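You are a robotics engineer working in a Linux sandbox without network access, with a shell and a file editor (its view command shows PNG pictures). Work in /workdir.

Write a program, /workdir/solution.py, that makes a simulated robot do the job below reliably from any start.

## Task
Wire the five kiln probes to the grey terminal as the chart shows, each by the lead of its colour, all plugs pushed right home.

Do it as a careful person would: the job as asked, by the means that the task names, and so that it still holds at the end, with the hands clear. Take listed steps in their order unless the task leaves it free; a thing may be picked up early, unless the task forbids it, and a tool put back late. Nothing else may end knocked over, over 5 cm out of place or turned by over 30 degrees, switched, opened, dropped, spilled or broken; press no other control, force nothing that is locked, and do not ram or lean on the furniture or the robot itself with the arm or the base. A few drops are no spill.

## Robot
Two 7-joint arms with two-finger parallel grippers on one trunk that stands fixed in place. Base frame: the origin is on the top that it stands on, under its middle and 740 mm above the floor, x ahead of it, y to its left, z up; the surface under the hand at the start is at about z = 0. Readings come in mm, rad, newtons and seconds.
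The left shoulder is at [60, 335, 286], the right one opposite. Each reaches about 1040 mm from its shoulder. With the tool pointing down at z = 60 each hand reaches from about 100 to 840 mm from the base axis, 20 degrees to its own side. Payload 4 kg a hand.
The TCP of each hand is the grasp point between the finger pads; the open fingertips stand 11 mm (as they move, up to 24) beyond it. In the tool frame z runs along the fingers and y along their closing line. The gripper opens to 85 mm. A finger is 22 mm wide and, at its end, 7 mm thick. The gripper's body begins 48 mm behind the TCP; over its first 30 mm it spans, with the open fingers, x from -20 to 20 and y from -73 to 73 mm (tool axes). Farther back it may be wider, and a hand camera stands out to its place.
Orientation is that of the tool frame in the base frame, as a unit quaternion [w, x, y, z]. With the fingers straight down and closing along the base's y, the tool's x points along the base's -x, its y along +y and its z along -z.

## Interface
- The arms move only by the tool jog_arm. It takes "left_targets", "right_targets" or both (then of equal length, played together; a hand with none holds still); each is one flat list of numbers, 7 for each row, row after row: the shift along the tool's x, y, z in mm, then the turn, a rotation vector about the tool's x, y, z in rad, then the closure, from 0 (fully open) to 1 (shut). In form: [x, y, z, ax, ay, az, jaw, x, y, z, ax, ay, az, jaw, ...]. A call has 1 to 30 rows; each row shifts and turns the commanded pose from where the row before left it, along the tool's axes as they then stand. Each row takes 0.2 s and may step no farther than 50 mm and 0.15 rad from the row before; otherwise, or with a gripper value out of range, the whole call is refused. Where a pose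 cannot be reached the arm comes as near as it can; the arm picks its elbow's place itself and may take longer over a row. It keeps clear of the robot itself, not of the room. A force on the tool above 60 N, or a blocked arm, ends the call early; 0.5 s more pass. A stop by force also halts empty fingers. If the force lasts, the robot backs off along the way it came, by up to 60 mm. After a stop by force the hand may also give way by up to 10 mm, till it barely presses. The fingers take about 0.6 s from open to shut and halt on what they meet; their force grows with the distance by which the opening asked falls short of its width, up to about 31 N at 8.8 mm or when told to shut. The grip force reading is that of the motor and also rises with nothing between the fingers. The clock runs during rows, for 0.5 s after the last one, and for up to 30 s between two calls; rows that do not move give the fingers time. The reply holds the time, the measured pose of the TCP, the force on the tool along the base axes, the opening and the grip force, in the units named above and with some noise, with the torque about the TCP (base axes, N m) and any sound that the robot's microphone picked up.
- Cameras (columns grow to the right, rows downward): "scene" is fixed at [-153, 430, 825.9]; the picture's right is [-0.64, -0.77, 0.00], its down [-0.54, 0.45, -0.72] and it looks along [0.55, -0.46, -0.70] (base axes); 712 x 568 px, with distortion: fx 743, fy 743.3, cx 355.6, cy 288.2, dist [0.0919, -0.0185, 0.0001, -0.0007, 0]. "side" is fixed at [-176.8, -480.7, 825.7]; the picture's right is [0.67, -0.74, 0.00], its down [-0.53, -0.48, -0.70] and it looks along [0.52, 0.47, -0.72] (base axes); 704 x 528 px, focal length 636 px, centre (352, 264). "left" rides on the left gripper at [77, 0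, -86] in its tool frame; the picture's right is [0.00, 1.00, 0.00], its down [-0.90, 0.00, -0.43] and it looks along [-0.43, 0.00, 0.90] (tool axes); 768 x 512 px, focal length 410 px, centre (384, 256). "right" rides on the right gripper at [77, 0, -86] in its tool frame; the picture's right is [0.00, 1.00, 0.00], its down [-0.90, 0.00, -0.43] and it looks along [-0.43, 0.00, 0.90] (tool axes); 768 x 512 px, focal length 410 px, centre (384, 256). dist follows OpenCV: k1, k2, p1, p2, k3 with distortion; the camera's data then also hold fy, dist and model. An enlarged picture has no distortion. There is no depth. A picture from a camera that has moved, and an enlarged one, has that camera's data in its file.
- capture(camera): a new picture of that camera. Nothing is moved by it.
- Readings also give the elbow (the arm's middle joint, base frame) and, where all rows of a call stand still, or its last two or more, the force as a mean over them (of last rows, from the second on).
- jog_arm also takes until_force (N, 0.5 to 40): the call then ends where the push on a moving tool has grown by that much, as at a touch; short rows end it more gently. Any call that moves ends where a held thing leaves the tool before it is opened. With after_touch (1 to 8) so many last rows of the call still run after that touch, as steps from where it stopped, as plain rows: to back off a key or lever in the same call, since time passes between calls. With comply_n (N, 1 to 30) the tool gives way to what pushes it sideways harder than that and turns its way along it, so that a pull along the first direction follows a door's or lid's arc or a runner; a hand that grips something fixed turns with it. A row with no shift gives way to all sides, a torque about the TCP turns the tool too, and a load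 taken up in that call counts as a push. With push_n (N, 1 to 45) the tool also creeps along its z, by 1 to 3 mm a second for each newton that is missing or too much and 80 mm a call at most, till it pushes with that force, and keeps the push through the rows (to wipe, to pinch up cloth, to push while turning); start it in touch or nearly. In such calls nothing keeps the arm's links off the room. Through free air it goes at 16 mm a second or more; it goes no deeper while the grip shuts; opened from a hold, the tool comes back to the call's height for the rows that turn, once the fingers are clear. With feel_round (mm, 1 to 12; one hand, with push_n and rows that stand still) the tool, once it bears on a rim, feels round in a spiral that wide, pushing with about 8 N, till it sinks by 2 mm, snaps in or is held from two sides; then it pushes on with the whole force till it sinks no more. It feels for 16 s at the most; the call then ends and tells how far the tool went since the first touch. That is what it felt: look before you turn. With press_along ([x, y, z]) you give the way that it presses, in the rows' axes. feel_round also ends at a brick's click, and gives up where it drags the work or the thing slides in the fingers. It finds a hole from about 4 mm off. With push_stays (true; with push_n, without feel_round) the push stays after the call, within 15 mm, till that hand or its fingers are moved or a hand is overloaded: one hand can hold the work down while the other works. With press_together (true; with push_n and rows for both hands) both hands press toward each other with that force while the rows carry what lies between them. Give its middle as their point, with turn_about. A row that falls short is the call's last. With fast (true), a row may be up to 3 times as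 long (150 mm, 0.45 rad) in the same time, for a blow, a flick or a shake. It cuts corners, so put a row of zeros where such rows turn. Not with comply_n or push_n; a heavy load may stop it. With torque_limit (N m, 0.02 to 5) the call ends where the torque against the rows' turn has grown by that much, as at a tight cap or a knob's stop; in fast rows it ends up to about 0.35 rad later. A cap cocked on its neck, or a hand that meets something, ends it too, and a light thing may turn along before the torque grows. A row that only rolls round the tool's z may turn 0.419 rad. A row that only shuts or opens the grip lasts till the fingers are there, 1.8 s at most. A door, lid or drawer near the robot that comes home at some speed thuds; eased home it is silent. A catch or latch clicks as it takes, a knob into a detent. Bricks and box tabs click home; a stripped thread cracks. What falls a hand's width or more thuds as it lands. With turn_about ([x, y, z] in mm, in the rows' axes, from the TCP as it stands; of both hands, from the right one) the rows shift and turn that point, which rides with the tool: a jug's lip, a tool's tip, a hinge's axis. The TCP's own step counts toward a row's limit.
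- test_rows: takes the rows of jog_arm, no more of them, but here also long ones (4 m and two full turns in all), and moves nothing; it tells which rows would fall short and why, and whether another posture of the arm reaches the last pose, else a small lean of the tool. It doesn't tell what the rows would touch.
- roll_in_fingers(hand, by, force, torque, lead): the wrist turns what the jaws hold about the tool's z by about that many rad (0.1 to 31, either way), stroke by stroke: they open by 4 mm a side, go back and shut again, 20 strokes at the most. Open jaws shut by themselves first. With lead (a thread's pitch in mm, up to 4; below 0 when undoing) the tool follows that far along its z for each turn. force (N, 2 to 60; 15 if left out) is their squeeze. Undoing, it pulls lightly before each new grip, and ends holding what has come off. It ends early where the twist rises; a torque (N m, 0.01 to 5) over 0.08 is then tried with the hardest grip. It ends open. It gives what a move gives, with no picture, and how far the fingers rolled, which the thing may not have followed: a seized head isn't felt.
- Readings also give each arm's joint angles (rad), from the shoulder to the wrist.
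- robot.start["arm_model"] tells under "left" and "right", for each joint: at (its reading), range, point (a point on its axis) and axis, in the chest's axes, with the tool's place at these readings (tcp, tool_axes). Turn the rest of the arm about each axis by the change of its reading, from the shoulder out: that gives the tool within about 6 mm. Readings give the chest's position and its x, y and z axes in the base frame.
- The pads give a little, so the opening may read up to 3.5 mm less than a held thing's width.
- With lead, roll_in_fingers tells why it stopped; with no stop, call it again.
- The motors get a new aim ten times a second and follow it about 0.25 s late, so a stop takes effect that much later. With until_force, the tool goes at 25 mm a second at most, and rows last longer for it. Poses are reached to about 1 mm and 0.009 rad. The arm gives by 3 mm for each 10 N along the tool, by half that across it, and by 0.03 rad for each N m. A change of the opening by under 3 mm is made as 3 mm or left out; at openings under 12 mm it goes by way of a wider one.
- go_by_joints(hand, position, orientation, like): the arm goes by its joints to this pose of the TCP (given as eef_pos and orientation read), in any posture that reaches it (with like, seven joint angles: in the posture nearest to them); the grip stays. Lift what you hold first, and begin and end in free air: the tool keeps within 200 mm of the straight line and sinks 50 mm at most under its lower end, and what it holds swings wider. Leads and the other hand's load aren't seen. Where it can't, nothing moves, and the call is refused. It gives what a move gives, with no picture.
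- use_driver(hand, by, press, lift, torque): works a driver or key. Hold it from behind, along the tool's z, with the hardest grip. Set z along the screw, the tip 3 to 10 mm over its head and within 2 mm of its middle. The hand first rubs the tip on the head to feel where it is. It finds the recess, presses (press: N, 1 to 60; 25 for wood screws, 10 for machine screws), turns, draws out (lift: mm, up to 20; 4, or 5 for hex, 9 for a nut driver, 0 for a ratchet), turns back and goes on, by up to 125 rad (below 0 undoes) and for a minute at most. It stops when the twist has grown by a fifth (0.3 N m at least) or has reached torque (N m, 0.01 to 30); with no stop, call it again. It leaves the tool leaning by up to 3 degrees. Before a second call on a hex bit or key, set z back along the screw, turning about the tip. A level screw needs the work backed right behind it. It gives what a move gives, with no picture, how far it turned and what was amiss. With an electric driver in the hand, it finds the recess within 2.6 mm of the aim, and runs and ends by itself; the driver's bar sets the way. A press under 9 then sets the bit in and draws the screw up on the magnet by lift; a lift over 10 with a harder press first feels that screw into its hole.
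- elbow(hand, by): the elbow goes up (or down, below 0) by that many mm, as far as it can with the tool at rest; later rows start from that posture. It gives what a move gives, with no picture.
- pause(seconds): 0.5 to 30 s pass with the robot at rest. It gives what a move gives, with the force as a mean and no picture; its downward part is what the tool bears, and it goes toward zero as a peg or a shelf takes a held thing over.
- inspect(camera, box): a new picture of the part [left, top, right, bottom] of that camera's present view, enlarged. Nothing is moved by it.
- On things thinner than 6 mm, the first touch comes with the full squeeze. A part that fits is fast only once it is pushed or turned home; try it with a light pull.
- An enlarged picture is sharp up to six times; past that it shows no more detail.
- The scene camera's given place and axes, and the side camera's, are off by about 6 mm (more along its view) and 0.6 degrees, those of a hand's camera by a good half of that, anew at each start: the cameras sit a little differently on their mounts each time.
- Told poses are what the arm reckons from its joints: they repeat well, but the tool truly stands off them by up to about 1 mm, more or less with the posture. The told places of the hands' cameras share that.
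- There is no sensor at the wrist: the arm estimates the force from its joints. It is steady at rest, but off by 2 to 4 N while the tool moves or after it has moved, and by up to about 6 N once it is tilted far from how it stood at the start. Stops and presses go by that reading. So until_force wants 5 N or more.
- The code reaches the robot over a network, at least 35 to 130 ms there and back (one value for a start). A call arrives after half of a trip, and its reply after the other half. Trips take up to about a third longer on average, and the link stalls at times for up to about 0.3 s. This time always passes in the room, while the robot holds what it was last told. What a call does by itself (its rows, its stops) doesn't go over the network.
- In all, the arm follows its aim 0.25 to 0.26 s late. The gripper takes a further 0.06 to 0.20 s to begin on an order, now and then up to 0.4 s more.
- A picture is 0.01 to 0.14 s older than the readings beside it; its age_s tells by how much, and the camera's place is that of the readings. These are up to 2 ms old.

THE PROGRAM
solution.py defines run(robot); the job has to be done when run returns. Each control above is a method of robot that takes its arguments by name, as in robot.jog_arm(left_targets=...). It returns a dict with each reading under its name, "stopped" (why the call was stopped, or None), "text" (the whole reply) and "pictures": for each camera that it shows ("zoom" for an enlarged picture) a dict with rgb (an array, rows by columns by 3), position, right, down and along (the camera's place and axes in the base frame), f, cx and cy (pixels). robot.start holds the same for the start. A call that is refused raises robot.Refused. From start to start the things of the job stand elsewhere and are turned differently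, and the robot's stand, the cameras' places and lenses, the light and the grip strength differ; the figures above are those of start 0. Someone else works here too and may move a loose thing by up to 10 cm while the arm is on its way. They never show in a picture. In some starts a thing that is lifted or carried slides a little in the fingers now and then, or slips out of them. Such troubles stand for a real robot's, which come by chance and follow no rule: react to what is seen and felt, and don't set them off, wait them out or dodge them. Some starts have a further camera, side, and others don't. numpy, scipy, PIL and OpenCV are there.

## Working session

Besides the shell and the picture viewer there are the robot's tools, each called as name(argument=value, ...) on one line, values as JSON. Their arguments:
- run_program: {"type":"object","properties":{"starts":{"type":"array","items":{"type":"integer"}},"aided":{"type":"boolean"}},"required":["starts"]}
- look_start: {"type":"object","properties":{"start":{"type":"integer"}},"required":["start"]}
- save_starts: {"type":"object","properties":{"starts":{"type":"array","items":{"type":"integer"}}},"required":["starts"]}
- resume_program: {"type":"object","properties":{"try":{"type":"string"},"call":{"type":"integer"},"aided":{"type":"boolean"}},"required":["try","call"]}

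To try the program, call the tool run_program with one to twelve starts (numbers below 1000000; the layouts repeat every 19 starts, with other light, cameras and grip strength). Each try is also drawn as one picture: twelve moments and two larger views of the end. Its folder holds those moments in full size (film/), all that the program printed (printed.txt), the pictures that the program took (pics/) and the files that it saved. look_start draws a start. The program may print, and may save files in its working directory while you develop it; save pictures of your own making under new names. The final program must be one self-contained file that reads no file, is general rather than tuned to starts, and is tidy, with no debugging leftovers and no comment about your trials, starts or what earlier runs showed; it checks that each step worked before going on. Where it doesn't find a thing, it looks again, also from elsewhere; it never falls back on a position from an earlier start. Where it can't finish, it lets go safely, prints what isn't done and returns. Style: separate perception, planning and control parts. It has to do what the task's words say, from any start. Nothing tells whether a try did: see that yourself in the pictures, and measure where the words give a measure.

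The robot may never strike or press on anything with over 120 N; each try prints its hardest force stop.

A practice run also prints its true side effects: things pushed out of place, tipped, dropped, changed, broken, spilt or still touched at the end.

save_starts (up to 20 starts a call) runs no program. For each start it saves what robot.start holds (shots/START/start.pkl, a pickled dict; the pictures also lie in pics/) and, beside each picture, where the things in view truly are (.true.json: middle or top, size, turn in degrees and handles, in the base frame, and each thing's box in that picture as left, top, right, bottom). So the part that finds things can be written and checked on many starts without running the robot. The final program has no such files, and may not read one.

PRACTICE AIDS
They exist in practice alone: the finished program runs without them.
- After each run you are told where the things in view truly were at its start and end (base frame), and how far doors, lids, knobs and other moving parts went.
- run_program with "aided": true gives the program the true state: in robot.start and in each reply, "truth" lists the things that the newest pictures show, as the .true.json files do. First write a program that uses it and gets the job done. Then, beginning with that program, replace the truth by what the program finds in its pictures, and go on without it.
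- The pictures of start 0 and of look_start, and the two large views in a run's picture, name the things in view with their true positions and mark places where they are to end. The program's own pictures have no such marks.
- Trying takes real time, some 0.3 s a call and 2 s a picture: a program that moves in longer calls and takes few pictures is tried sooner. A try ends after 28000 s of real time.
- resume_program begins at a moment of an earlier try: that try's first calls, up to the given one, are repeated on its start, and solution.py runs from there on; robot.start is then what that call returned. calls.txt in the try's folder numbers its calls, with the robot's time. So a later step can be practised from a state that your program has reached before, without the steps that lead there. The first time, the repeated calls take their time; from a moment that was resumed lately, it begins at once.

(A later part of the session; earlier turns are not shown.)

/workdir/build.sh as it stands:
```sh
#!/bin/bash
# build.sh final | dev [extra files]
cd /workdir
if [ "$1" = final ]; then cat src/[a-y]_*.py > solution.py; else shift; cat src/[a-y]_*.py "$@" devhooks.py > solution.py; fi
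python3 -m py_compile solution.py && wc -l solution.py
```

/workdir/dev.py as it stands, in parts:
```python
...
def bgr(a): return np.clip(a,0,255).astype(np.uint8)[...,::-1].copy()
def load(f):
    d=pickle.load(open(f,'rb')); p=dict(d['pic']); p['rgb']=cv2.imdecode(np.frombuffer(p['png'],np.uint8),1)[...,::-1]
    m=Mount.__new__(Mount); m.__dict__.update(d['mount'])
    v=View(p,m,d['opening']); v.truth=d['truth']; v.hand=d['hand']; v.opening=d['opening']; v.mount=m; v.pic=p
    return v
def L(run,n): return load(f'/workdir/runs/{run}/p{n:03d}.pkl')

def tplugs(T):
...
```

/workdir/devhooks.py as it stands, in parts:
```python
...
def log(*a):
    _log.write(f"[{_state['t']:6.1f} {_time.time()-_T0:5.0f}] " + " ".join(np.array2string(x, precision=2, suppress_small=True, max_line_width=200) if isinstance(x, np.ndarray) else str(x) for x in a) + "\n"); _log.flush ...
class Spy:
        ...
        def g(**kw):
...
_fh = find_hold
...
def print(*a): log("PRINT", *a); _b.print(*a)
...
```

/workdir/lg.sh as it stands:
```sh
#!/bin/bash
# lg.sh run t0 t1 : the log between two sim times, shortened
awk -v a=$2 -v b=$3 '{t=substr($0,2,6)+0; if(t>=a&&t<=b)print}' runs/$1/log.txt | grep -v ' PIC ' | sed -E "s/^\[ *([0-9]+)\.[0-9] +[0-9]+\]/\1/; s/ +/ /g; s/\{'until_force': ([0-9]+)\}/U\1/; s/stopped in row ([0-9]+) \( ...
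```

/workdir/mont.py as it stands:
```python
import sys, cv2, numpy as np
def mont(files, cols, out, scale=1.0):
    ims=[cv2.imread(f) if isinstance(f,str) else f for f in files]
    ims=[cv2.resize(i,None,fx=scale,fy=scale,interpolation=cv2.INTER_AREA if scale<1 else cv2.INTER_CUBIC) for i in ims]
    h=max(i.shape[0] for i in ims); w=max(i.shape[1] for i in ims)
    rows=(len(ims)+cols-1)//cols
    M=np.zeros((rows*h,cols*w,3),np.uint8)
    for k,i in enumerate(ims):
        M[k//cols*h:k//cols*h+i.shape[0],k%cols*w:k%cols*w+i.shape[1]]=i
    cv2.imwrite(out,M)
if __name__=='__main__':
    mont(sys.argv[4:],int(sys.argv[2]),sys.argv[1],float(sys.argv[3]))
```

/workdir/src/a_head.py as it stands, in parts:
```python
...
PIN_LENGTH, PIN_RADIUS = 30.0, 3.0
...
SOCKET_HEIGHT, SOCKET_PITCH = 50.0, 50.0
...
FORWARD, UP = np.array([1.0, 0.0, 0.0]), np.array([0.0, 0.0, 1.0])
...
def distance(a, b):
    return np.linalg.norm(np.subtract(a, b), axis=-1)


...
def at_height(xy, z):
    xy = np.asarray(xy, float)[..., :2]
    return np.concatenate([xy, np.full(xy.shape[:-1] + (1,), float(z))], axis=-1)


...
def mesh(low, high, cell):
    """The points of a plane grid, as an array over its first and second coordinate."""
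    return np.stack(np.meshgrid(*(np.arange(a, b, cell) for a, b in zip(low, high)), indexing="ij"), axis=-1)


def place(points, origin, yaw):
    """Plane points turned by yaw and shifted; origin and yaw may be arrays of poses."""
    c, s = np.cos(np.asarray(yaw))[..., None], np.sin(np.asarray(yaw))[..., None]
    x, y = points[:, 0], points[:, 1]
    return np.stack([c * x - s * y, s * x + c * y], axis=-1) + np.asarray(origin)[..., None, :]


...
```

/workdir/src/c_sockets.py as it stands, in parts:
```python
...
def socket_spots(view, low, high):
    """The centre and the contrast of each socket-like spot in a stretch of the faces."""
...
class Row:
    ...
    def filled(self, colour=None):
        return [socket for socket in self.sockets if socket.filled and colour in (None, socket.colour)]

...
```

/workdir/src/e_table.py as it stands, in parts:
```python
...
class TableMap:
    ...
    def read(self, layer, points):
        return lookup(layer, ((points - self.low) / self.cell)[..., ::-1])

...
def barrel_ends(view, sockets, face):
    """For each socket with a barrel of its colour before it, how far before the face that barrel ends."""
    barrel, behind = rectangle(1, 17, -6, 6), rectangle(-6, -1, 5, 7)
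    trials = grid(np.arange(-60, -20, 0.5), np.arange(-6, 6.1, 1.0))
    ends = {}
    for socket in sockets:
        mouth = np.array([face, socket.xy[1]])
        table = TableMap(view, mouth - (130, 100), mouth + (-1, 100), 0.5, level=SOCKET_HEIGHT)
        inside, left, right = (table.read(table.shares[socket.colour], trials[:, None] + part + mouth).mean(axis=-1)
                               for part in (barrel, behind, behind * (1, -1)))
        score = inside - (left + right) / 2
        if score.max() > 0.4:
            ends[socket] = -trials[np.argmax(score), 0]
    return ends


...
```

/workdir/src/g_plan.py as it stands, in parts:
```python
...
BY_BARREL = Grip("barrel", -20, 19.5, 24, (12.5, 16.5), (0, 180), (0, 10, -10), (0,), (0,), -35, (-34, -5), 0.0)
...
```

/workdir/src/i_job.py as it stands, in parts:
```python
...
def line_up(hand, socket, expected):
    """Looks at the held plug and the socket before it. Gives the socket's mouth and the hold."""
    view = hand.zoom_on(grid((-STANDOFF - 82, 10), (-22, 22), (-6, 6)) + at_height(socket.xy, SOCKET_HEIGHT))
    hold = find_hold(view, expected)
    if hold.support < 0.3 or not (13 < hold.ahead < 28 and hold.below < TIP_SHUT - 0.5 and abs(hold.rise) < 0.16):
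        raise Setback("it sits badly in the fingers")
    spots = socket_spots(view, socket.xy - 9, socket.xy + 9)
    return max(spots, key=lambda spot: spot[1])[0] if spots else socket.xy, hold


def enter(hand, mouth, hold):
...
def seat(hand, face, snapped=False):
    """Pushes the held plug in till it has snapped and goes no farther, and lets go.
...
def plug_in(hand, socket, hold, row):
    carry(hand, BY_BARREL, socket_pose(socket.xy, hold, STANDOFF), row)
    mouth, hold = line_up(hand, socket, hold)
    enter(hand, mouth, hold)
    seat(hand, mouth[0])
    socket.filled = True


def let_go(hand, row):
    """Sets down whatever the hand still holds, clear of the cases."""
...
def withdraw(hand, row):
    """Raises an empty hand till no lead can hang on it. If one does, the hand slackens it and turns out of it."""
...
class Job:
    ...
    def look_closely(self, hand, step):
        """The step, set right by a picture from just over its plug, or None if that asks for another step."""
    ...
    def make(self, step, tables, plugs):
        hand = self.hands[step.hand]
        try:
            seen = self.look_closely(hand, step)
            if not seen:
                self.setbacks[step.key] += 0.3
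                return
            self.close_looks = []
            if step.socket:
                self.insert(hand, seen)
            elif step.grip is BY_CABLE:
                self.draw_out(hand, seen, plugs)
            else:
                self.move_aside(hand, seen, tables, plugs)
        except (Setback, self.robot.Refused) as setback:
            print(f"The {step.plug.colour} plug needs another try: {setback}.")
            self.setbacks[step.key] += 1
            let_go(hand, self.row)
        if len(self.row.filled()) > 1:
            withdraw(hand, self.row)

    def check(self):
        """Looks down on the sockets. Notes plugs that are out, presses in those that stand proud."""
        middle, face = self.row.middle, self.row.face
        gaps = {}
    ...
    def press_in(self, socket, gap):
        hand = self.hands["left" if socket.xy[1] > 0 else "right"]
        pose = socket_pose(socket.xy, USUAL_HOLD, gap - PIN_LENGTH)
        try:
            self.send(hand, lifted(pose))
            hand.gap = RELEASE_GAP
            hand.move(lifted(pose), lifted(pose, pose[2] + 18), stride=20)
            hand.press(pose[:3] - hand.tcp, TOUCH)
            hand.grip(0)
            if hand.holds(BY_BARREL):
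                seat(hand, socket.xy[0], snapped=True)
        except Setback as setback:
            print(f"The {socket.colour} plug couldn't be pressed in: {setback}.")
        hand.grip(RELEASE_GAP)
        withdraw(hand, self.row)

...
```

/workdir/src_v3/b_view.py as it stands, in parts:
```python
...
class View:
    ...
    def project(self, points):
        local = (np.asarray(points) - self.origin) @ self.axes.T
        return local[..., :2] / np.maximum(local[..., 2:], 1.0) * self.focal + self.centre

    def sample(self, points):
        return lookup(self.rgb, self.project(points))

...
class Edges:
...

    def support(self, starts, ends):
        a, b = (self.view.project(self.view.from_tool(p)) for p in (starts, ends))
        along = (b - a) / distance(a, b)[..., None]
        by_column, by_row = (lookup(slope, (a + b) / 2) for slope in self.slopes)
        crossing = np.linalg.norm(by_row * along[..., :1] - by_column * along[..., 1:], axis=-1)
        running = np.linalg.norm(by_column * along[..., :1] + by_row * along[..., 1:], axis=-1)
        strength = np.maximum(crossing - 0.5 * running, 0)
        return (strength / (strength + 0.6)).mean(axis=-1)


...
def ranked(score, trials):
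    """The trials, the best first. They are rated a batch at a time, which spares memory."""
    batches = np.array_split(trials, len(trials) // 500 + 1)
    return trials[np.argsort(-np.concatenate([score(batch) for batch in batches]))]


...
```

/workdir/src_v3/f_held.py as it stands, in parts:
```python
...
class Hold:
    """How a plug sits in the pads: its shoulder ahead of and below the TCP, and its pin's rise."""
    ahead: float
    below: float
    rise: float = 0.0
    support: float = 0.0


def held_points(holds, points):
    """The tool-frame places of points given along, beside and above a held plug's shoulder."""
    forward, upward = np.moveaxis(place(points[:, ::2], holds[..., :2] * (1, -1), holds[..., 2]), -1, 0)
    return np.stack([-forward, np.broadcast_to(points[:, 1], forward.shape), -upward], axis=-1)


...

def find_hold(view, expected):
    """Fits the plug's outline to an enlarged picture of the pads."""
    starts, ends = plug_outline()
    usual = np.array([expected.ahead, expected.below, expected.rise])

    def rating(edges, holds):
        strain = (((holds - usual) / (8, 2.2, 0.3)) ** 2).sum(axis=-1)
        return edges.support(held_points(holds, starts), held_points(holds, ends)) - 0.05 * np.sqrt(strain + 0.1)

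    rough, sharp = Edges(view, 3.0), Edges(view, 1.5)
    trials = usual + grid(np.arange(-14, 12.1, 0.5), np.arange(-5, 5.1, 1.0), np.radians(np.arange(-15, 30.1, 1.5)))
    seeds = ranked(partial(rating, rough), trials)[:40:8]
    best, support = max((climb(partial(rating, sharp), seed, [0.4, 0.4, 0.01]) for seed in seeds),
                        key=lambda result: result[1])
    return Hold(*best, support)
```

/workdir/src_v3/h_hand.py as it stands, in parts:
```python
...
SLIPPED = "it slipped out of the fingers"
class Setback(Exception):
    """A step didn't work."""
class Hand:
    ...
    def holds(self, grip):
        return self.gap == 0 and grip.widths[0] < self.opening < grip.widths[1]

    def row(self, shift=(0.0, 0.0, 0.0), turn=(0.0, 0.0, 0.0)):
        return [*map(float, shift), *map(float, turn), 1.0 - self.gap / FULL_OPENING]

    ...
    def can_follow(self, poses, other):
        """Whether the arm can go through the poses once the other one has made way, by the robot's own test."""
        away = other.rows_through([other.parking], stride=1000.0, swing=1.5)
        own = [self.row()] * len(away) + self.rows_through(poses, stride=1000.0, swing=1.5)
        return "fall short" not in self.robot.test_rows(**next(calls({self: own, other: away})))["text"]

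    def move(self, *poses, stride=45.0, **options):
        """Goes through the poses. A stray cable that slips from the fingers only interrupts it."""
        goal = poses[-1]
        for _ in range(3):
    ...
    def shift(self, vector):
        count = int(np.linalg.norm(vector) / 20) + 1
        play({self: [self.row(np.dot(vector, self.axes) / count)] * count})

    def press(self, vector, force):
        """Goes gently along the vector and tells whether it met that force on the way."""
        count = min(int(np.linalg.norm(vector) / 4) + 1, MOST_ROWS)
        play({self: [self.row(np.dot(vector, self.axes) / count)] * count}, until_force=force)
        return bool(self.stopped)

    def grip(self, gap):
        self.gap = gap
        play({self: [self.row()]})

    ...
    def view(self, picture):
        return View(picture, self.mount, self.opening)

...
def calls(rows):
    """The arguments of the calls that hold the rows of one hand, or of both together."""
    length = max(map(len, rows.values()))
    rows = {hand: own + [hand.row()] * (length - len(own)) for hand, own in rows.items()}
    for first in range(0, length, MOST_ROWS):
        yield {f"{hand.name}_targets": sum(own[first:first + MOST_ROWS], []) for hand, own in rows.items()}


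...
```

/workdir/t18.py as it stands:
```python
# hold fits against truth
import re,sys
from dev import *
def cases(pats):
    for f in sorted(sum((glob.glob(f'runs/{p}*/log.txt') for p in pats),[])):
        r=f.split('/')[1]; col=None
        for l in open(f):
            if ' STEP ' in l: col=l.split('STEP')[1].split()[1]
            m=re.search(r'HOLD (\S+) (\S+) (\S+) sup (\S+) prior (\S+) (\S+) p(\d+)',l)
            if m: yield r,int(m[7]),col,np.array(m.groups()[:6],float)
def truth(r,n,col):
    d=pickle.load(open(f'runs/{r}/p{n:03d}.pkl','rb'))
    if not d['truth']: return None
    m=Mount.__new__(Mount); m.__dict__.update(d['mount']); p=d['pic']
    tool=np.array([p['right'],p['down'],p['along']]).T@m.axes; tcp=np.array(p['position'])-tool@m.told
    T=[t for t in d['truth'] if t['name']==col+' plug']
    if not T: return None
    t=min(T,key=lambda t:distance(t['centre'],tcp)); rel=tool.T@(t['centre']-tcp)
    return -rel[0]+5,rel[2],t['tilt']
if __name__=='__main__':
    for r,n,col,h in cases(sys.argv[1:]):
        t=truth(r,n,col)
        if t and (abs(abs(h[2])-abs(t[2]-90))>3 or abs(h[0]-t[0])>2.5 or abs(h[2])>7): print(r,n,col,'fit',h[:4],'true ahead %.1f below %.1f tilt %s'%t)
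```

View /workdir/view/a.png

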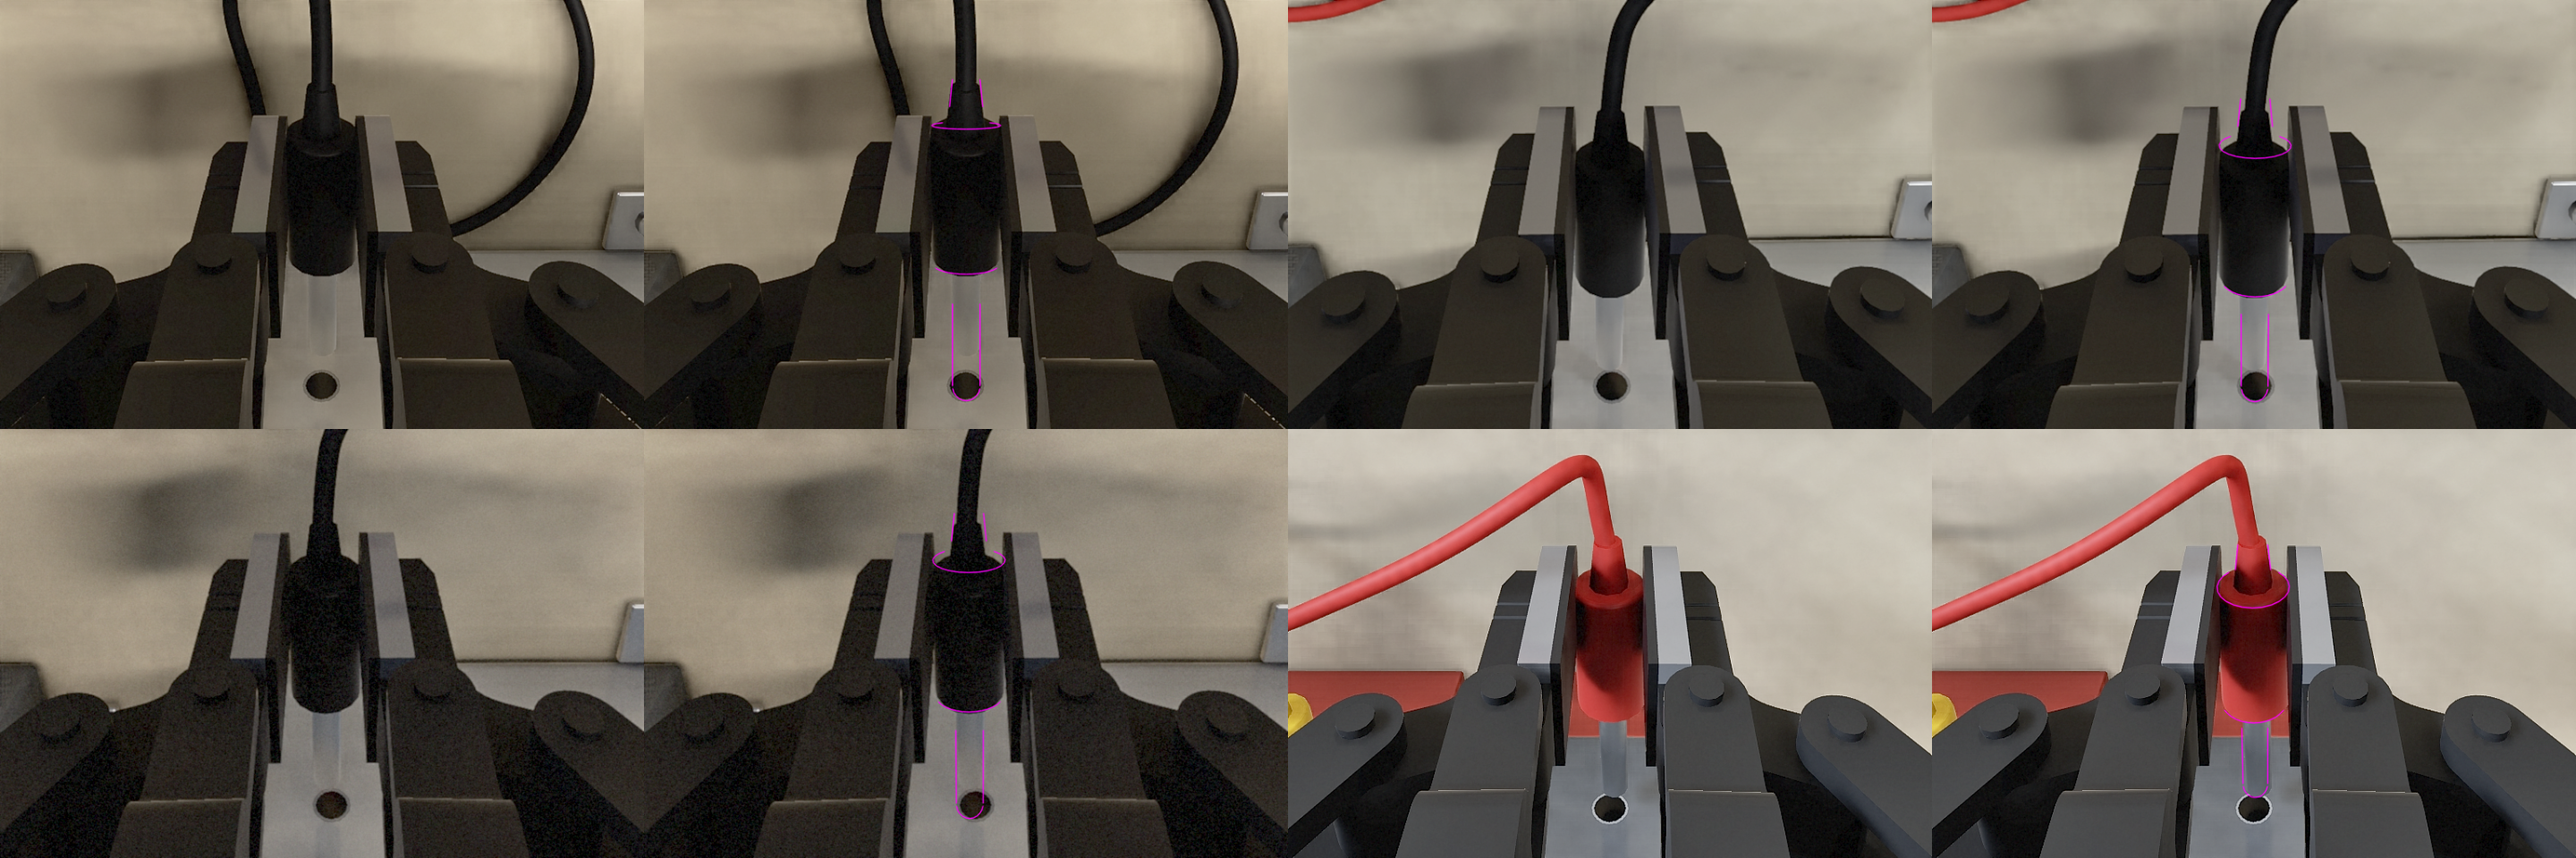

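```bash
cd /workdir && python3 - <<'E'
def sub(f,a,b):
    s=open(f).read(); assert s.count(a)==1,(f,a,s.count(a)); open(f,'w').write(s.replace(a,b))
sub('src/b_view.py','''    def support(self, starts, ends):''','''    def ignore(self, point, radius):
        """Wipes out the edges round a point of the room."""
        size = radius * self.view.focal / distance(point, self.view.origin)
        for slope in self.slopes:
            cv2.circle(slope, np.int32(self.view.project(point)).tolist(), int(size), 0, cv2.FILLED)

    def support(self, starts, ends):''')
sub('src/f_held.py','''def find_hold(view, expected):
    """Fits the plug's outline to an enlarged picture of the pads."""''','''def find_hold(view, expected, mouth):
    """Fits the plug's outline to an enlarged picture of the pads and the socket's mouth before them."""''')
sub('src/f_held.py','''    trials = usual + grid''','''    for edges in (rough, sharp):  # The mouth's rim looks much like the pin's nose.
        edges.ignore(at_height(mouth, SOCKET_HEIGHT), 2 * PIN_RADIUS)
    trials = usual + grid''')
sub('src/i_job.py','''    hold = find_hold(view, expected)
''','''    spots = socket_spots(view, socket.xy - 9, socket.xy + 9)
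    mouth = max(spots, key=lambda spot: spot[1])[0] if spots else socket.xy
    hold = find_hold(view, expected, mouth)
''')
sub('src/i_job.py','''    spots = socket_spots(view, socket.xy - 9, socket.xy + 9)
    return max(spots, key=lambda spot: spot[1])[0] if spots else socket.xy, hold
''','''    return mouth, hold
''')
sub('devhooks.py','''def find_hold(view, expected):
    h = _fh(view, expected)''','''def find_hold(view, expected, mouth):
    h = _fh(view, expected, mouth)''')
E
cat > t27.py <<'E'
import re,sys
from dev import *
from t18 import truth
def cases(pats):
    for f in sorted(sum((glob.glob(f'runs/{p}*/log.txt') for p in pats),[])):
        r=f.split('/')[1]
        for l in open(f):
            if ' STEP ' in l:
                col=l.split('STEP')[1].split()[1]; m=re.search(r'-> \[\s*(\S+)\s+(\S+)\]',l); xy=m and np.array([float(m[1]),float(m[2])])
            m=re.search(r'HOLD (\S+) (\S+) (\S+) sup (\S+) prior (\S+) (\S+) p(\d+)',l)
            if m: yield r,int(m[7]),col,np.array(m.groups()[:6],float),xy
def mouth_of(v,xy):
    spots=socket_spots(v,xy-9,xy+9); return max(spots,key=lambda s:s[1])[0] if spots else xy
if __name__=='__main__':
    out=[]
    for r,n,col,h,xy in cases(sys.argv[1:]):
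        v=L(r,n); g=find_hold(v,Hold(*h[4:]),mouth_of(v,xy)); g=np.array([g.ahead,g.below,np.degrees(g.rise),g.support]); t=truth(r,n,col)
        out.append((r,n,col,h,g,t))
        if (np.abs(g-h[:4])>(1,1,2,0.12)).any(): print(r,n,col,'old',h[:4],'new',g.round(2),'true',t and np.round(t,1))
    pickle.dump(out,open('holds.pkl','wb')); print(len(out),'min support',sorted(round(o[4][3],2) for o in out)[:10])
E
time python3 t27.py 010 012 013 014
```

```text
010_start21 19 red old [18.8  20.1   1.6   0.52] new [18.13 19.84 -1.8   0.53] true [17.4 19.8 90. ]
010_start21 63 blue old [18.4  19.8  -1.3   0.56] new [18.6  19.66  0.8   0.57] true [16.5 19.8 90. ]
010_start22 17 black old [28.8  20.   18.6   0.41] new [26.04 19.75 -2.69  0.4 ] true [25.7 19.7 90. ]
010_start28 161 red old [29.   18.8  25.3   0.48] new [23.14 20.2   4.14  0.39] true [ 20.3  10.7 106. ]
013_start40 45 yellow old [26.7  18.7  16.4   0.45] new [24.61 21.03  6.16  0.43] true [ 21.5  15.5 103. ]
013_start41 17 black old [25.2 20.4 22.5  0.4] new [22.73 20.49  0.23  0.36] true [22.9 18.9 91. ]
013_start56 43 black old [28.2  18.7  15.2   0.39] new [26.88 19.47 -2.71  0.4 ] true [27.2 19.7 90. ]
013_start56 50 black old [23.6  19.8  28.2   0.36] new [19.71 20.28 -7.84  0.37] true [ 1.1 20.1 90. ]
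013_start63 40 green old [26.   19.3   5.3   0.53] new [25.22 19.08  2.28  0.5 ] true [24.5 17.3 93. ]
013_start65 39 green old [23.9  21.2   8.7   0.52] new [22.07 20.29  5.61  0.48] true [19.9 18.2 96. ]
013_start65 49 blue old [20.4  18.2  13.9   0.54] new [21.11 20.06  2.97  0.44] true [ 17.8  16.2 100. ]
013_start65 77 blue old [17.4  19.8   0.1   0.46] new [15.64 19.21 -8.59  0.46] true [17.6 19.2 89. ]
014_start127 13 black old [25.1  19.   25.3   0.44] new [24.11 20.99  0.88  0.43] true None
014_start132 19 green old [20.6  20.7   0.4   0.53] new [19.36 20.02 -2.02  0.52] true None
014_start132 40 black old [31.1  18.6  15.3   0.43] new [29.59 19.42 -3.99  0.36] true None
014_start132 74 red old [21.7  21.    0.9   0.57] new [20.52 19.96  1.22  0.57] true None
320 min support [np.float64(0.36), np.float64(0.36), np.float64(0.37), np.float64(0.38), np.float64(0.39), np.float64(0.4), np.float64(0.4), np.float64(0.4), np.float64(0.43), np.float64(0.43)]
real	1m52.136s
user	1m50.177s
sys	0m1.321s
```

```bash
cd /workdir && cp holds.pkl holds_a.pkl && python3 - <<'E'
def sub(f,a,b):
    s=open(f).read(); assert s.count(a)==1,(f,a,s.count(a)); open(f,'w').write(s.replace(a,b))
sub('src/f_held.py','''    """How a plug sits in the pads: its shoulder ahead of and below the TCP, and its pin's rise."""''','''    """How a plug sits in the pads: its shoulder ahead of the TCP, its axis below it, and its pin's rise."""''')
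sub('src/f_held.py','''    forward, upward = np.moveaxis(place(points[:, ::2], holds[..., :2] * (1, -1), holds[..., 2]), -1, 0)
''','''    ahead, below, rise = np.moveaxis(holds, -1, 0)
    shoulder = np.stack([ahead * np.cos(rise), ahead * np.sin(rise) - below], axis=-1)
    forward, upward = np.moveaxis(place(points[:, ::2], shoulder, rise), -1, 0)
''')
E
python3 t27.py 010 012 013 014 > /dev/null; cp holds.pkl holds_b.pkl; cat > t28.py <<'E'
import pickle,numpy as np,sys
def tip(h,new):
    a,b,r=h[0],h[1],np.radians(h[2])
    return ((a+30)*np.cos(r),b-(a+30)*np.sin(r)) if new else (a+30*np.cos(r),b-30*np.sin(r))
A=pickle.load(open('holds_a.pkl','rb')); B=pickle.load(open('holds_b.pkl','rb'))
E=[]
for (r,n,col,h,g,t),(_,_,_,_,k,_) in zip(A,B):
    if not t or t[0]<5: continue
    # truth: centre 5 behind the shoulder; sign of the tilt from the depth at the pads
    tl=abs(t[2]-90); cand=[(abs(t[1]+(t[0]-5)*np.tan(np.radians(s*tl))-h[5]),s*tl) for s in (1,-1)]
    rise=min(cand)[1] if tl>2 else 0.
    T=np.array([t[0]-5+35*np.cos(np.radians(rise)),t[1]-35*np.sin(np.radians(rise))])
    e=[np.array(tip(x,new))-T for x,new in ((h,0),(g,0),(k,1))]; E.append([x[1] for x in e])
    if abs(e[2][1])>3.5 or tl>5: print(r,n,col,'true',np.round(t[:2],1),rise,'| rise old %.1f mask %.1f new %.1f'%(h[2],g[2],k[2]),'below %.1f sup %.2f'%(k[1],k[3]),'tip z err',np.round(E[-1],1))
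E=np.abs(E); print(np.percentile(E,[50,90,97,100],axis=0).round(2))
E
python3 t28.py
```

```text
010_start22 53 green true [19.4 19.9] 4 | rise old -3.5 mask -3.5 new -3.2 below 20.8 sup 0.57 tip z err [5.6 5.6 6.2]
010_start22 71 yellow true [18.5 19.1] 0.0 | rise old -5.5 mask -5.6 new -4.9 below 19.4 sup 0.51 tip z err [3.4 3.5 4.4]
010_start28 161 red true [20.3 10.7] 16 | rise old 25.3 mask 4.1 new 13.4 below 18.8 sup 0.42 tip z err [ 4.9 17.   5.6]
010_start31 73 green true [18.5 18.9] 9 | rise old -9.1 mask -9.1 new -8.4 below 19.7 sup 0.53 tip z err [12.  12.  13.8]
012_start52 64 blue true [18.1 20.1] 3 | rise old -2.5 mask -2.5 new -2.3 below 20.7 sup 0.58 tip z err [4.1 4.1 4.5]
012_start53 52 blue true [19.2 19.7] 8 | rise old -6.0 mask -6.0 new -5.6 below 20.5 sup 0.53 tip z err [10.  10.  10.8]
012_start54 54 yellow true [19.1 19.7] 4 | rise old -4.0 mask -4.0 new -3.6 below 20.1 sup 0.66 tip z err [5.3 5.4 6.1]
013_start40 45 yellow true [21.5 15.5] 13 | rise old 16.4 mask 6.2 new 10.1 below 20.2 sup 0.42 tip z err [ 2.6 10.2  3.3]
013_start41 62 green true [16.8 17.2] 7 | rise old 9.7 mask 9.8 new 8.8 below 20.6 sup 0.59 tip z err [0.8 0.8 0.2]
013_start50 104 green true [16.5 12.1] 0.0 | rise old 3.5 mask 3.3 new 3.4 below 18.8 sup 0.61 tip z err [3.9 3.7 3.7]
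013_start50 117 green true [18.7 19.5] 8 | rise old -7.8 mask -7.8 new -7.1 below 19.6 sup 0.65 tip z err [10.  10.  11.3]
013_start50 124 red true [19.5 18.9] 9 | rise old -8.3 mask -8.2 new -7.5 below 19.8 sup 0.58 tip z err [11.9 11.9 13.3]
013_start50 153 red true [20.9 18.2] 9 | rise old -8.0 mask -8.0 new -7.3 below 19.2 sup 0.61 tip z err [11.9 11.9 13.3]
013_start65 39 green true [19.9 18.2] 6 | rise old 8.7 mask 5.6 new 5.2 below 21.3 sup 0.50 tip z err [2.1 2.8 2. ]
013_start65 49 blue true [17.8 16.2] 10 | rise old 13.9 mask 3.0 new 1.8 below 20.1 sup 0.45 tip z err [0.8 8.3 8.3]
[[ 0.57  0.6   0.65]
 [ 2.02  1.96  2.02]
 [ 6.95  6.72  5.77]
 [12.   16.98 13.81]]
```

```bash
cd /workdir && grep -h CHECK runs/01[0-4]_*/log.txt | sed 's/.*CHECK p[0-9]* //' | python3 -c "
import sys,numpy as np
V=[];n=0
for l in sys.stdin:
    v=eval(l); n+=1
    if any(x<0 for _,x in v): print(v)
    a=np.array([x for _,x in v if x>0]); V+=list(a-np.median(a)); 
    if len(a) and abs(np.median(a)-30)>1.6: print('median',np.median(a))
print(n,np.percentile(V,[0,1,50,99,100]))"; grep -c CHECK runs/01[0-4]_*/log.txt | tr '\n' ' '; grep -h PRINT runs/01[0-4]_*/log.txt | sed 's/.*try: //;s/.*PRINT//' | sort | uniq -c
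```

```text
median 27.0
median 28.0
median 28.0
median 27.5
median 32.0
median 27.5
median 27.0
median 27.5
median 33.0
median 27.0
median 28.0
median 26.0
62 [-1.5 -1.   0.   2.5  6. ]
runs/010_start0/log.txt:2 runs/010_start21/log.txt:2 runs/010_start22/log.txt:4 runs/010_start23/log.txt:4 runs/010_start28/log.txt:2 runs/010_start31/log.txt:2 runs/011_start31/log.txt:0 runs/012_start39/log.txt:0 runs/012_start43/log.txt:2 runs/012_start44/log.txt:0 runs/012_start45/log.txt:2 runs/012_start46/log.txt:0 runs/012_start48/log.txt:2 runs/012_start49/log.txt:0 runs/012_start51/log.txt:0 runs/012_start52/log.txt:2 runs/012_start53/log.txt:2 runs/012_start54/log.txt:2 runs/012_start55/log.txt:2 runs/013_start38/log.txt:2 runs/013_start40/log.txt:2 runs/013_start41/log.txt:2 runs/013_start42/log.txt:0 runs/013_start47/log.txt:0 runs/013_start50/log.txt:2 runs/013_start56/log.txt:0 runs/013_start58/log.txt:2 runs/013_start63/log.txt:2 runs/013_start65/log.txt:4 runs/013_start68/log.txt:0 runs/013_start70/log.txt:0 runs/014_start117/log.txt:2 runs/014_start118/log.txt:4 runs/014_start125/log.txt:2 runs/014_start126/log.txt:4 runs/014_start127/log.txt:2 runs/014_start132/log.txt:2      26  All five probes are wired.
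      1 it didn't snap home.
     13 it sits badly in the fingers.
      7 it slipped out of the fingers.
     17 the arm didn't get there.
     10 the fingers missed it.
      5 the hand was held back.
      1 the pin found no way in.
```

```bash
cd /workdir && python3 - <<'E'
import re
from dev import *
for r in ('010_start22','010_start23','013_start65','014_start118','014_start126'):
    for l in open(f'runs/{r}/log.txt'):
        if 'CHECK' in l:
            n=int(re.search(r'p(\d+)',l)[1]); v=L(r,n)
            print(r,l.strip()[:140], v.truth and [(c,p.tolist()) for c,p,d in tplugs(v.truth) if p[0]%50!=5])
E
for r in 014_start118 014_start126; do t=$(grep -m1 CHECK runs/$r/log.txt | sed 's/^\[ *//;s/\..*//'); W=170 ./lg.sh $r $t 9999 | grep -E "until|heard" ; done
```

```text
010_start22 [ 261.6   440] CHECK p038 [('red', 30.0), ('red', 29.0)] [('yellow', [141.0, 309.0, 8.0]), ('yellow', [150.0, -209.0, 8.0]), ('green', [287.0, 149.0, 8.0]), ('green', [250.0, -251.0, 8.0]), ('blue', [186.0, 361.0, 8.0]), ('blue', [204.0, -147.0, 8.0])]
010_start22 [ 261.6   441] CHECK p039 [('black', 28.5), ('black', 27.5)] [('yellow', [141.0, 309.0, 8.0]), ('yellow', [150.0, -209.0, 8.0]), ('green', [287.0, 149.0, 8.0]), ('green', [250.0, -251.0, 8.0]), ('blue', [186.0, 361.0, 8.0]), ('blue', [204.0, -147.0, 8.0])]
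010_start22 [ 667.1  1121] CHECK p082 [('red', 29.5), ('yellow', 30.0), ('green', 29.0), ('red', 29.0), ('green', 29.0)] []
010_start22 [ 667.1  1123] CHECK p083 [('blue', 29.0), ('black', 28.5), ('yellow', 29.5), ('blue', 28.5), ('black', 27.5)] []
010_start23 [ 451.5   696] CHECK p070 [('red', 28.5), ('yellow', 29.0), ('green', 29.0), ('red', 29.5), ('green', 29.5)] [('black', [410.0, 225.0, 8.0]), ('black', [443.0, -282.0, 8.0])]
010_start23 [ 451.5   698] CHECK p071 [('blue', 29.0), ('yellow', 29.0), ('blue', 29.0)] [('black', [410.0, 225.0, 8.0]), ('black', [443.0, -282.0, 8.0])]
010_start23 [ 580.8   938] CHECK p089 [('red', 28.0), ('yellow', 29.0), ('green', 28.5), ('red', 30.0), ('green', 29.0)] []
010_start23 [ 580.8   940] CHECK p090 [('blue', 29.5), ('black', 30.0), ('yellow', 29.5), ('blue', 29.5), ('black', 29.0)] []
013_start65 [ 980.0  2035] CHECK p078 [('red', 31.0), ('yellow', 31.5), ('green', 30.5), ('red', 30.5), ('green', 30.5)] []
013_start65 [ 980.0  2037] CHECK p079 [('blue', 34.0), ('black', 32.0), ('yellow', 31.0), ('blue', 30.5), ('black', 31.0)] []
013_start65 [1010.8  2066] CHECK p080 [('red', 31.0), ('yellow', 31.0), ('green', 30.5), ('red', 31.0), ('green', 31.0)] []
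013_start65 [1010.8  2068] CHECK p081 [('blue', 34.0), ('black', 32.5), ('yellow', 31.5), ('blue', 31.0), ('black', 31.0)] []
014_start118 [ 725.2   916] CHECK p071 [('red', 30.0), ('yellow', 30.5), ('green', 30.0), ('red', 30.0), ('green', 30.0)] None
014_start118 [ 725.2   917] CHECK p072 [('blue', 31.5), ('black', 31.0), ('yellow', 37.0), ('blue', 30.0), ('black', 30.0)] None
014_start118 [ 752.1   939] CHECK p073 [('red', 30.5), ('yellow', 30.5), ('green', 30.0), ('red', 30.5), ('green', 30.0)] None
014_start118 [ 752.1   940] CHECK p074 [('blue', 32.0), ('black', 31.0), ('yellow', 31.5), ('blue', 30.5), ('black', 30.0)] None
014_start126 [1377.7  1813] CHECK p119 [('red', 29.0), ('yellow', 29.5), ('green', 29.0), ('red', 30.0), ('green', 29.5)] None
014_start126 [1377.7  1814] CHECK p120 [('blue', 32.0), ('black', 30.0), ('yellow', 28.5), ('blue', 28.0), ('black', 28.0)] None
014_start126 [1404.6  1833] CHECK p121 [('red', 28.0), ('yellow', 29.0), ('green', 29.0), ('red', 29.5), ('green', 29.5)] None
014_start126 [1404.6  1835] CHECK p122 [('blue', 31.5), ('black', 29.5), ('yellow', 28.5), ('blue', 28.0), ('black', 29.0)] None
```

```bash
cd /workdir && awk '/CHECK/{f=1} f' runs/014_start118/log.txt | sed 's/ q \[[^]]*\]//' | cut -c1-200 | head -14; grep -n "STEP.*yellow" runs/014_start118/log.txt | cut -c1-120; python3 - <<'E'
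from dev import *
ims=[]
for n in (72,74):
    v=L('014_start118',n); P=at_height(mesh((370,-230),(470,-40),0.25),50); ims.append(bgr(v.sample(P))[::-1,::-1])
mont(ims,2,'view/a.png')
E
```

```text
[ 725.2   916] CHECK p071 [('red', 30.0), ('yellow', 30.5), ('green', 30.0), ('red', 30.0), ('green', 30.0)]
[ 725.2   917] #327 PIC p072 capture {'camera': 'right'}
[ 725.2   917] CHECK p072 [('blue', 31.5), ('black', 31.0), ('yellow', 37.0), ('blue', 30.0), ('black', 30.0)]
[ 728.4   919] #328   jog l 9  [500.0, 460.3, 380.7] yaw 57.2 pitch -0.0 F [3.9, -0.7, 0.4] op 85.1 0.1  
[ 728.4   919] #328   jog r 9  [435.2, -105.4, 129.7] yaw 0.0 pitch -0.2 F [-0.1, -1.8, 0.3] op 85.1 0.0  
[ 729.8   920] #329   jog r 4  [436.3, -104.5, 87.3] yaw 0.1 pitch 0.0 F [-0.2, 0.8, 0.4] op 28.3 0.2  
[ 731.5   921] #330   jog r 5 {'until_force': 6} [435.5, -105.3, 69.4] yaw 0.1 pitch 0.1 F [-0.7, 0.0, 2.1] op 28.3 0.0  
[ 732.7   923] #331   jog r 1  [435.7, -100.3, 70.5] yaw 0.6 pitch 0.2 F [-0.3, 4.9, 0.8] op 14.7 24.6  
[ 734.4   925] #332   jog r 10 {'until_force': 25} [437.2, -99.8, 69.5] yaw 0.9 pitch -1.7 F [-1.3, -0.2, 0.4] op 14.7 24.8 stopped in row 6 (right hand): force 
[ 735.9   928] #333   jog r 10 {'until_force': 18} [437.7, -99.8, 69.4] yaw 1.1 pitch -2.3 F [-1.5, 0.5, -0.5] op 14.7 25.2 stopped in row 5 (right hand): force 
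[ 736.9   929] #334   jog r 1  [437.5, -99.9, 70.3] yaw 1.1 pitch -1.6 F [-3.5, 0.1, 0.5] op 27.6 0.0  
[ 737.6   929] #335   jog r 1  [437.6, -99.8, 70.3] yaw 1.1 pitch -1.6 F [-3.5, 0.1, 0.5] op 27.6 0.1  
[ 746.9   934] #336   jog r 30 {'until_force': 20} [437.0, -99.1, 288.9] yaw 1.1 pitch -1.6 F [-0.6, -1.1, -1.5] op 27.6 0.1  
[ 750.0   936] #337   jog l 9  [482.2, 105.3, 301.0] yaw 0.1 pitch -20.0 F [0.7, 0.1, 0.8] op 85.1 0.0  
26:[  24.6    31] STEP left black ends at [413. 230.] yaw 90 turn -90 pitch 0 aside 0 -> None cost -0.06 risk 0.00 p011 
46:[  44.2    58] STEP left red barrel at [339. 207.] yaw 90 turn 0 pitch 0 aside 0 -> [462. 248.] cost -1.28 risk 0.00 
70:[  69.8    88] STEP right red barrel at [ 342. -183.] yaw -86 turn 0 pitch 0 aside 0 -> [462. -54.] cost -3.44 risk 0
95:[ 111.9   132] STEP right green ends at [ 417. -402.] yaw -81 turn 90 pitch 0 aside 0 -> None cost -0.04 risk 0.00 p0
117:[ 151.5   178] STEP left green ends at [427.  63.] yaw 81 turn -90 pitch 0 aside 0 -> None cost 0.63 risk 0.00 p025 
139:[ 196.1   241] STEP right green barrel at [ 343. -370.] yaw -99 turn 0 pitch 0 aside 0 -> [462.  -4.] cost -0.70 ris
164:[ 247.6   307] STEP left green barrel at [227.  48.] yaw -170 turn 0 pitch 0 aside 0 -> [462.  97.] cost 0.17 risk 0
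189:[ 293.3   371] STEP right black ends at [ 438. -276.] yaw -93 turn 90 pitch 0 aside -5 -> None cost 0.68 risk 0.00 p
210:[ 332.6   427] STEP right black barrel at [ 321. -236.] yaw -112 turn 0 pitch 0 aside 0 -> [ 459. -313.] cost 0.63 r
235:[ 377.4   482] STEP left black barrel at [282. 124.] yaw 110 turn 0 pitch 0 aside 0 -> [ 460. -198.] cost -1.09 risk
260:[ 428.0   555] STEP left blue barrel at [189. 107.] yaw 98 turn 0 pitch 0 aside 0 -> [ 460. -148.] cost 1.33 risk 0.
285:[ 479.7   623] STEP right blue pin at [ 280. -459.] yaw -61 turn 0 pitch 0 aside 0 -> None cost 1.23 risk 0.00 p051 
305:[ 516.6   661] STEP right blue barrel at [ 311. -519.] yaw -61 turn 0 pitch 0 aside 0 -> [ 458. -418.] cost -1.24 ri
330:[ 559.4   707] STEP left yellow ends at [181. 219.] yaw 92 turn -90 pitch -20 aside 0 -> None cost 2.82 risk 0.00 p0
351:[ 599.0   751] STEP left yellow barrel at [316. 196.] yaw 91 turn 0 pitch 0 aside 0 -> [462. 173.] cost 0.69 risk 0.
376:[ 640.3   807] STEP left yellow ends at [ 180. -217.] yaw -106 turn 90 pitch 0 aside 0 -> None cost 1.08 risk 0.00 p
397:[ 682.9   861] STEP right yellow barrel at [ 288. -161.] yaw -85 turn 0 pitch 0 aside 0 -> [ 462. -105.] cost -1.28 
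```

View /workdir/view/a.png

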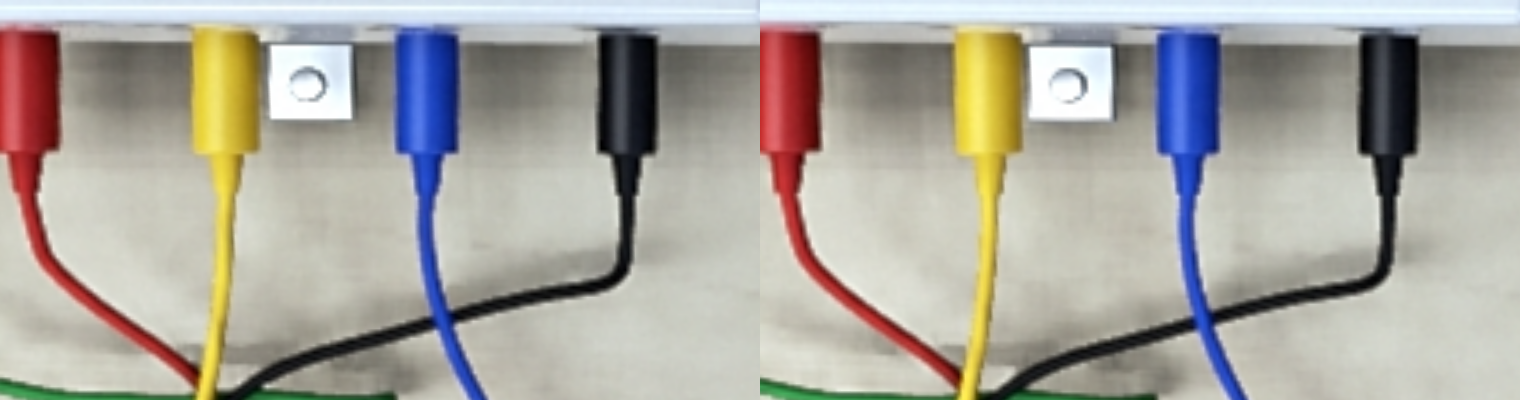

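```bash
cd /workdir && python3 - <<'E'
def sub(f,a,b):
    s=open(f).read(); assert s.count(a)==1,(f,a,s.count(a)); open(f,'w').write(s.replace(a,b))
sub('src/e_table.py','np.arange(-6, 6.1, 1.0))','np.arange(-10, 10.1, 1.0))')
sub('src/i_job.py','''    seat(hand, mouth[0])
    socket.filled = True
''','''    socket.xy[1], socket.filled = hand.tcp[1], True
    seat(hand, mouth[0])
''')
sub('src/i_job.py','''        hand = self.hands[step.hand]
        try:
            seen = self.look_closely(hand, step)''','''        hand, in_doubt = self.hands[step.hand], False
        try:
            seen = self.look_closely(hand, step)''')
sub('src/i_job.py','''            let_go(hand, self.row)
        if len(self.row.filled()) > 1:
            withdraw(hand, self.row)
''','''            let_go(hand, self.row)
            in_doubt = step.socket in self.row.filled()
        if len(self.row.filled()) > 1:
            withdraw(hand, self.row)
        if in_doubt:
            self.check()
''')
sub('src/i_job.py','''            if hand.holds(BY_BARREL):
                seat(hand, socket.xy[0], snapped=True)
''','''            socket.filled = hand.holds(BY_BARREL)
            if socket.filled:
                seat(hand, socket.xy[0], snapped=True)
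''')
sub('src/b_view.py','''    batches = np.array_split(trials, len(trials) // 500 + 1)
    return trials[np.argsort(-np.concatenate([score(batch) for batch in batches]))]
''','''    scores = [score(trials[first:first + 500]) for first in range(0, len(trials), 500)]
    return trials[np.argsort(-np.concatenate([[], *scores]))]
''')
sub('src/h_hand.py','''        return "fall short" not in self.robot.test_rows(**next(calls({self: own, other: away})))["text"]
''','''        try:
            return "fall short" not in self.robot.test_rows(**next(calls({self: own, other: away})))["text"]
        except self.robot.Refused:
            return False
''')
E
python3 - <<'E'
import os; os.chdir('/workdir')
from dev import *
print(ranked(lambda t:t[:,0],np.zeros((0,3))).shape, ranked(lambda t:t[:,0],np.array([[1.,2],[3,4]])))
E
sed -n '/def make/,/def wire/p' src/i_job.py
```

```text
(0, 3) [[3. 4.]
 [1. 2.]]
    def make(self, step, tables, plugs):
        hand, in_doubt = self.hands[step.hand], False
        try:
            seen = self.look_closely(hand, step)
            if not seen:
                self.setbacks[step.key] += 0.3
                return
            self.close_looks = []
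            if step.socket:
                self.insert(hand, seen)
            elif step.grip is BY_CABLE:
                self.draw_out(hand, seen, plugs)
            else:
                self.move_aside(hand, seen, tables, plugs)
        except (Setback, self.robot.Refused) as setback:
            print(f"The {step.plug.colour} plug needs another try: {setback}.")
            self.setbacks[step.key] += 1
            let_go(hand, self.row)
            in_doubt = step.socket in self.row.filled()
        if len(self.row.filled()) > 1:
            withdraw(hand, self.row)
        if in_doubt:
            self.check()

    def check(self):
        """Looks down on the sockets. Notes plugs that are out, presses in those that stand proud."""
        middle, face = self.row.middle, self.row.face
        gaps = {}
        for ahead, spread in ((20, 190), (55, 120), (0, 250)):
            if len(gaps) == len(self.row.filled()):
                break
            for hand in self.stand(face + ahead, middle, spread, 300, -20):
                sockets = [socket for socket in self.row.filled() if hand.side * (socket.xy[1] - middle) >= 0]
                ends = barrel_ends(hand.look(), sockets, face)
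                usual = np.median(list(ends.values())) if len(ends) > 2 else BARREL_LENGTH
                gaps = {socket: end - usual for socket, end in ends.items()} | gaps
        for socket in self.row.filled():
            socket.filled = socket in gaps
        proud = [socket for socket, gap in gaps.items() if gap > 2.5]
        for socket in proud:
            self.press_in(socket, gaps[socket])
        return not proud and not self.row.empty()

    def press_in(self, socket, gap):
        hand = self.hands["left" if socket.xy[1] > 0 else "right"]
        pose = socket_pose(socket.xy, USUAL_HOLD, gap - PIN_LENGTH)
        try:
            self.send(hand, lifted(pose))
            hand.gap = RELEASE_GAP
            hand.move(lifted(pose), lifted(pose, pose[2] + 18), stride=20)
            hand.press(pose[:3] - hand.tcp, TOUCH)
            hand.grip(0)
            socket.filled = hand.holds(BY_BARREL)
            if socket.filled:
                seat(hand, socket.xy[0], snapped=True)
        except Setback as setback:
            print(f"The {socket.colour} plug couldn't be pressed in: {setback}.")
        hand.grip(RELEASE_GAP)
        withdraw(hand, self.row)

    def wire(self):
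```

```bash
cd /workdir && cat > x_half.py <<'E'


_seat = seat
_cnt = [0]
def seat(hand, face, snapped=False):
    if not snapped:
        _cnt[0] += 1
        if _cnt[0] == 1:
            hand.grip(28); hand.shift(25 * UP); hand.grip(0); raise Setback(SLIPPED)
        if _cnt[0] == 2:
            hand.press(8 * FORWARD, 10); raise Setback("it didn't snap home")
        if _cnt[0] == 3:
            hand.press(12 * FORWARD, 10); hand.grip(28); hand.shift(25 * UP); hand.grip(0); raise Setback(SLIPPED)
    return _seat(hand, face, snapped)
_choose = Job.choose
def _c(self):
    if _cnt[0] >= 4:
        self.check(); raise Setback("test over")
    return _choose(self)
Job.choose = _c
E
./build.sh dev x_half.py
```

```text
1682 solution.py
```

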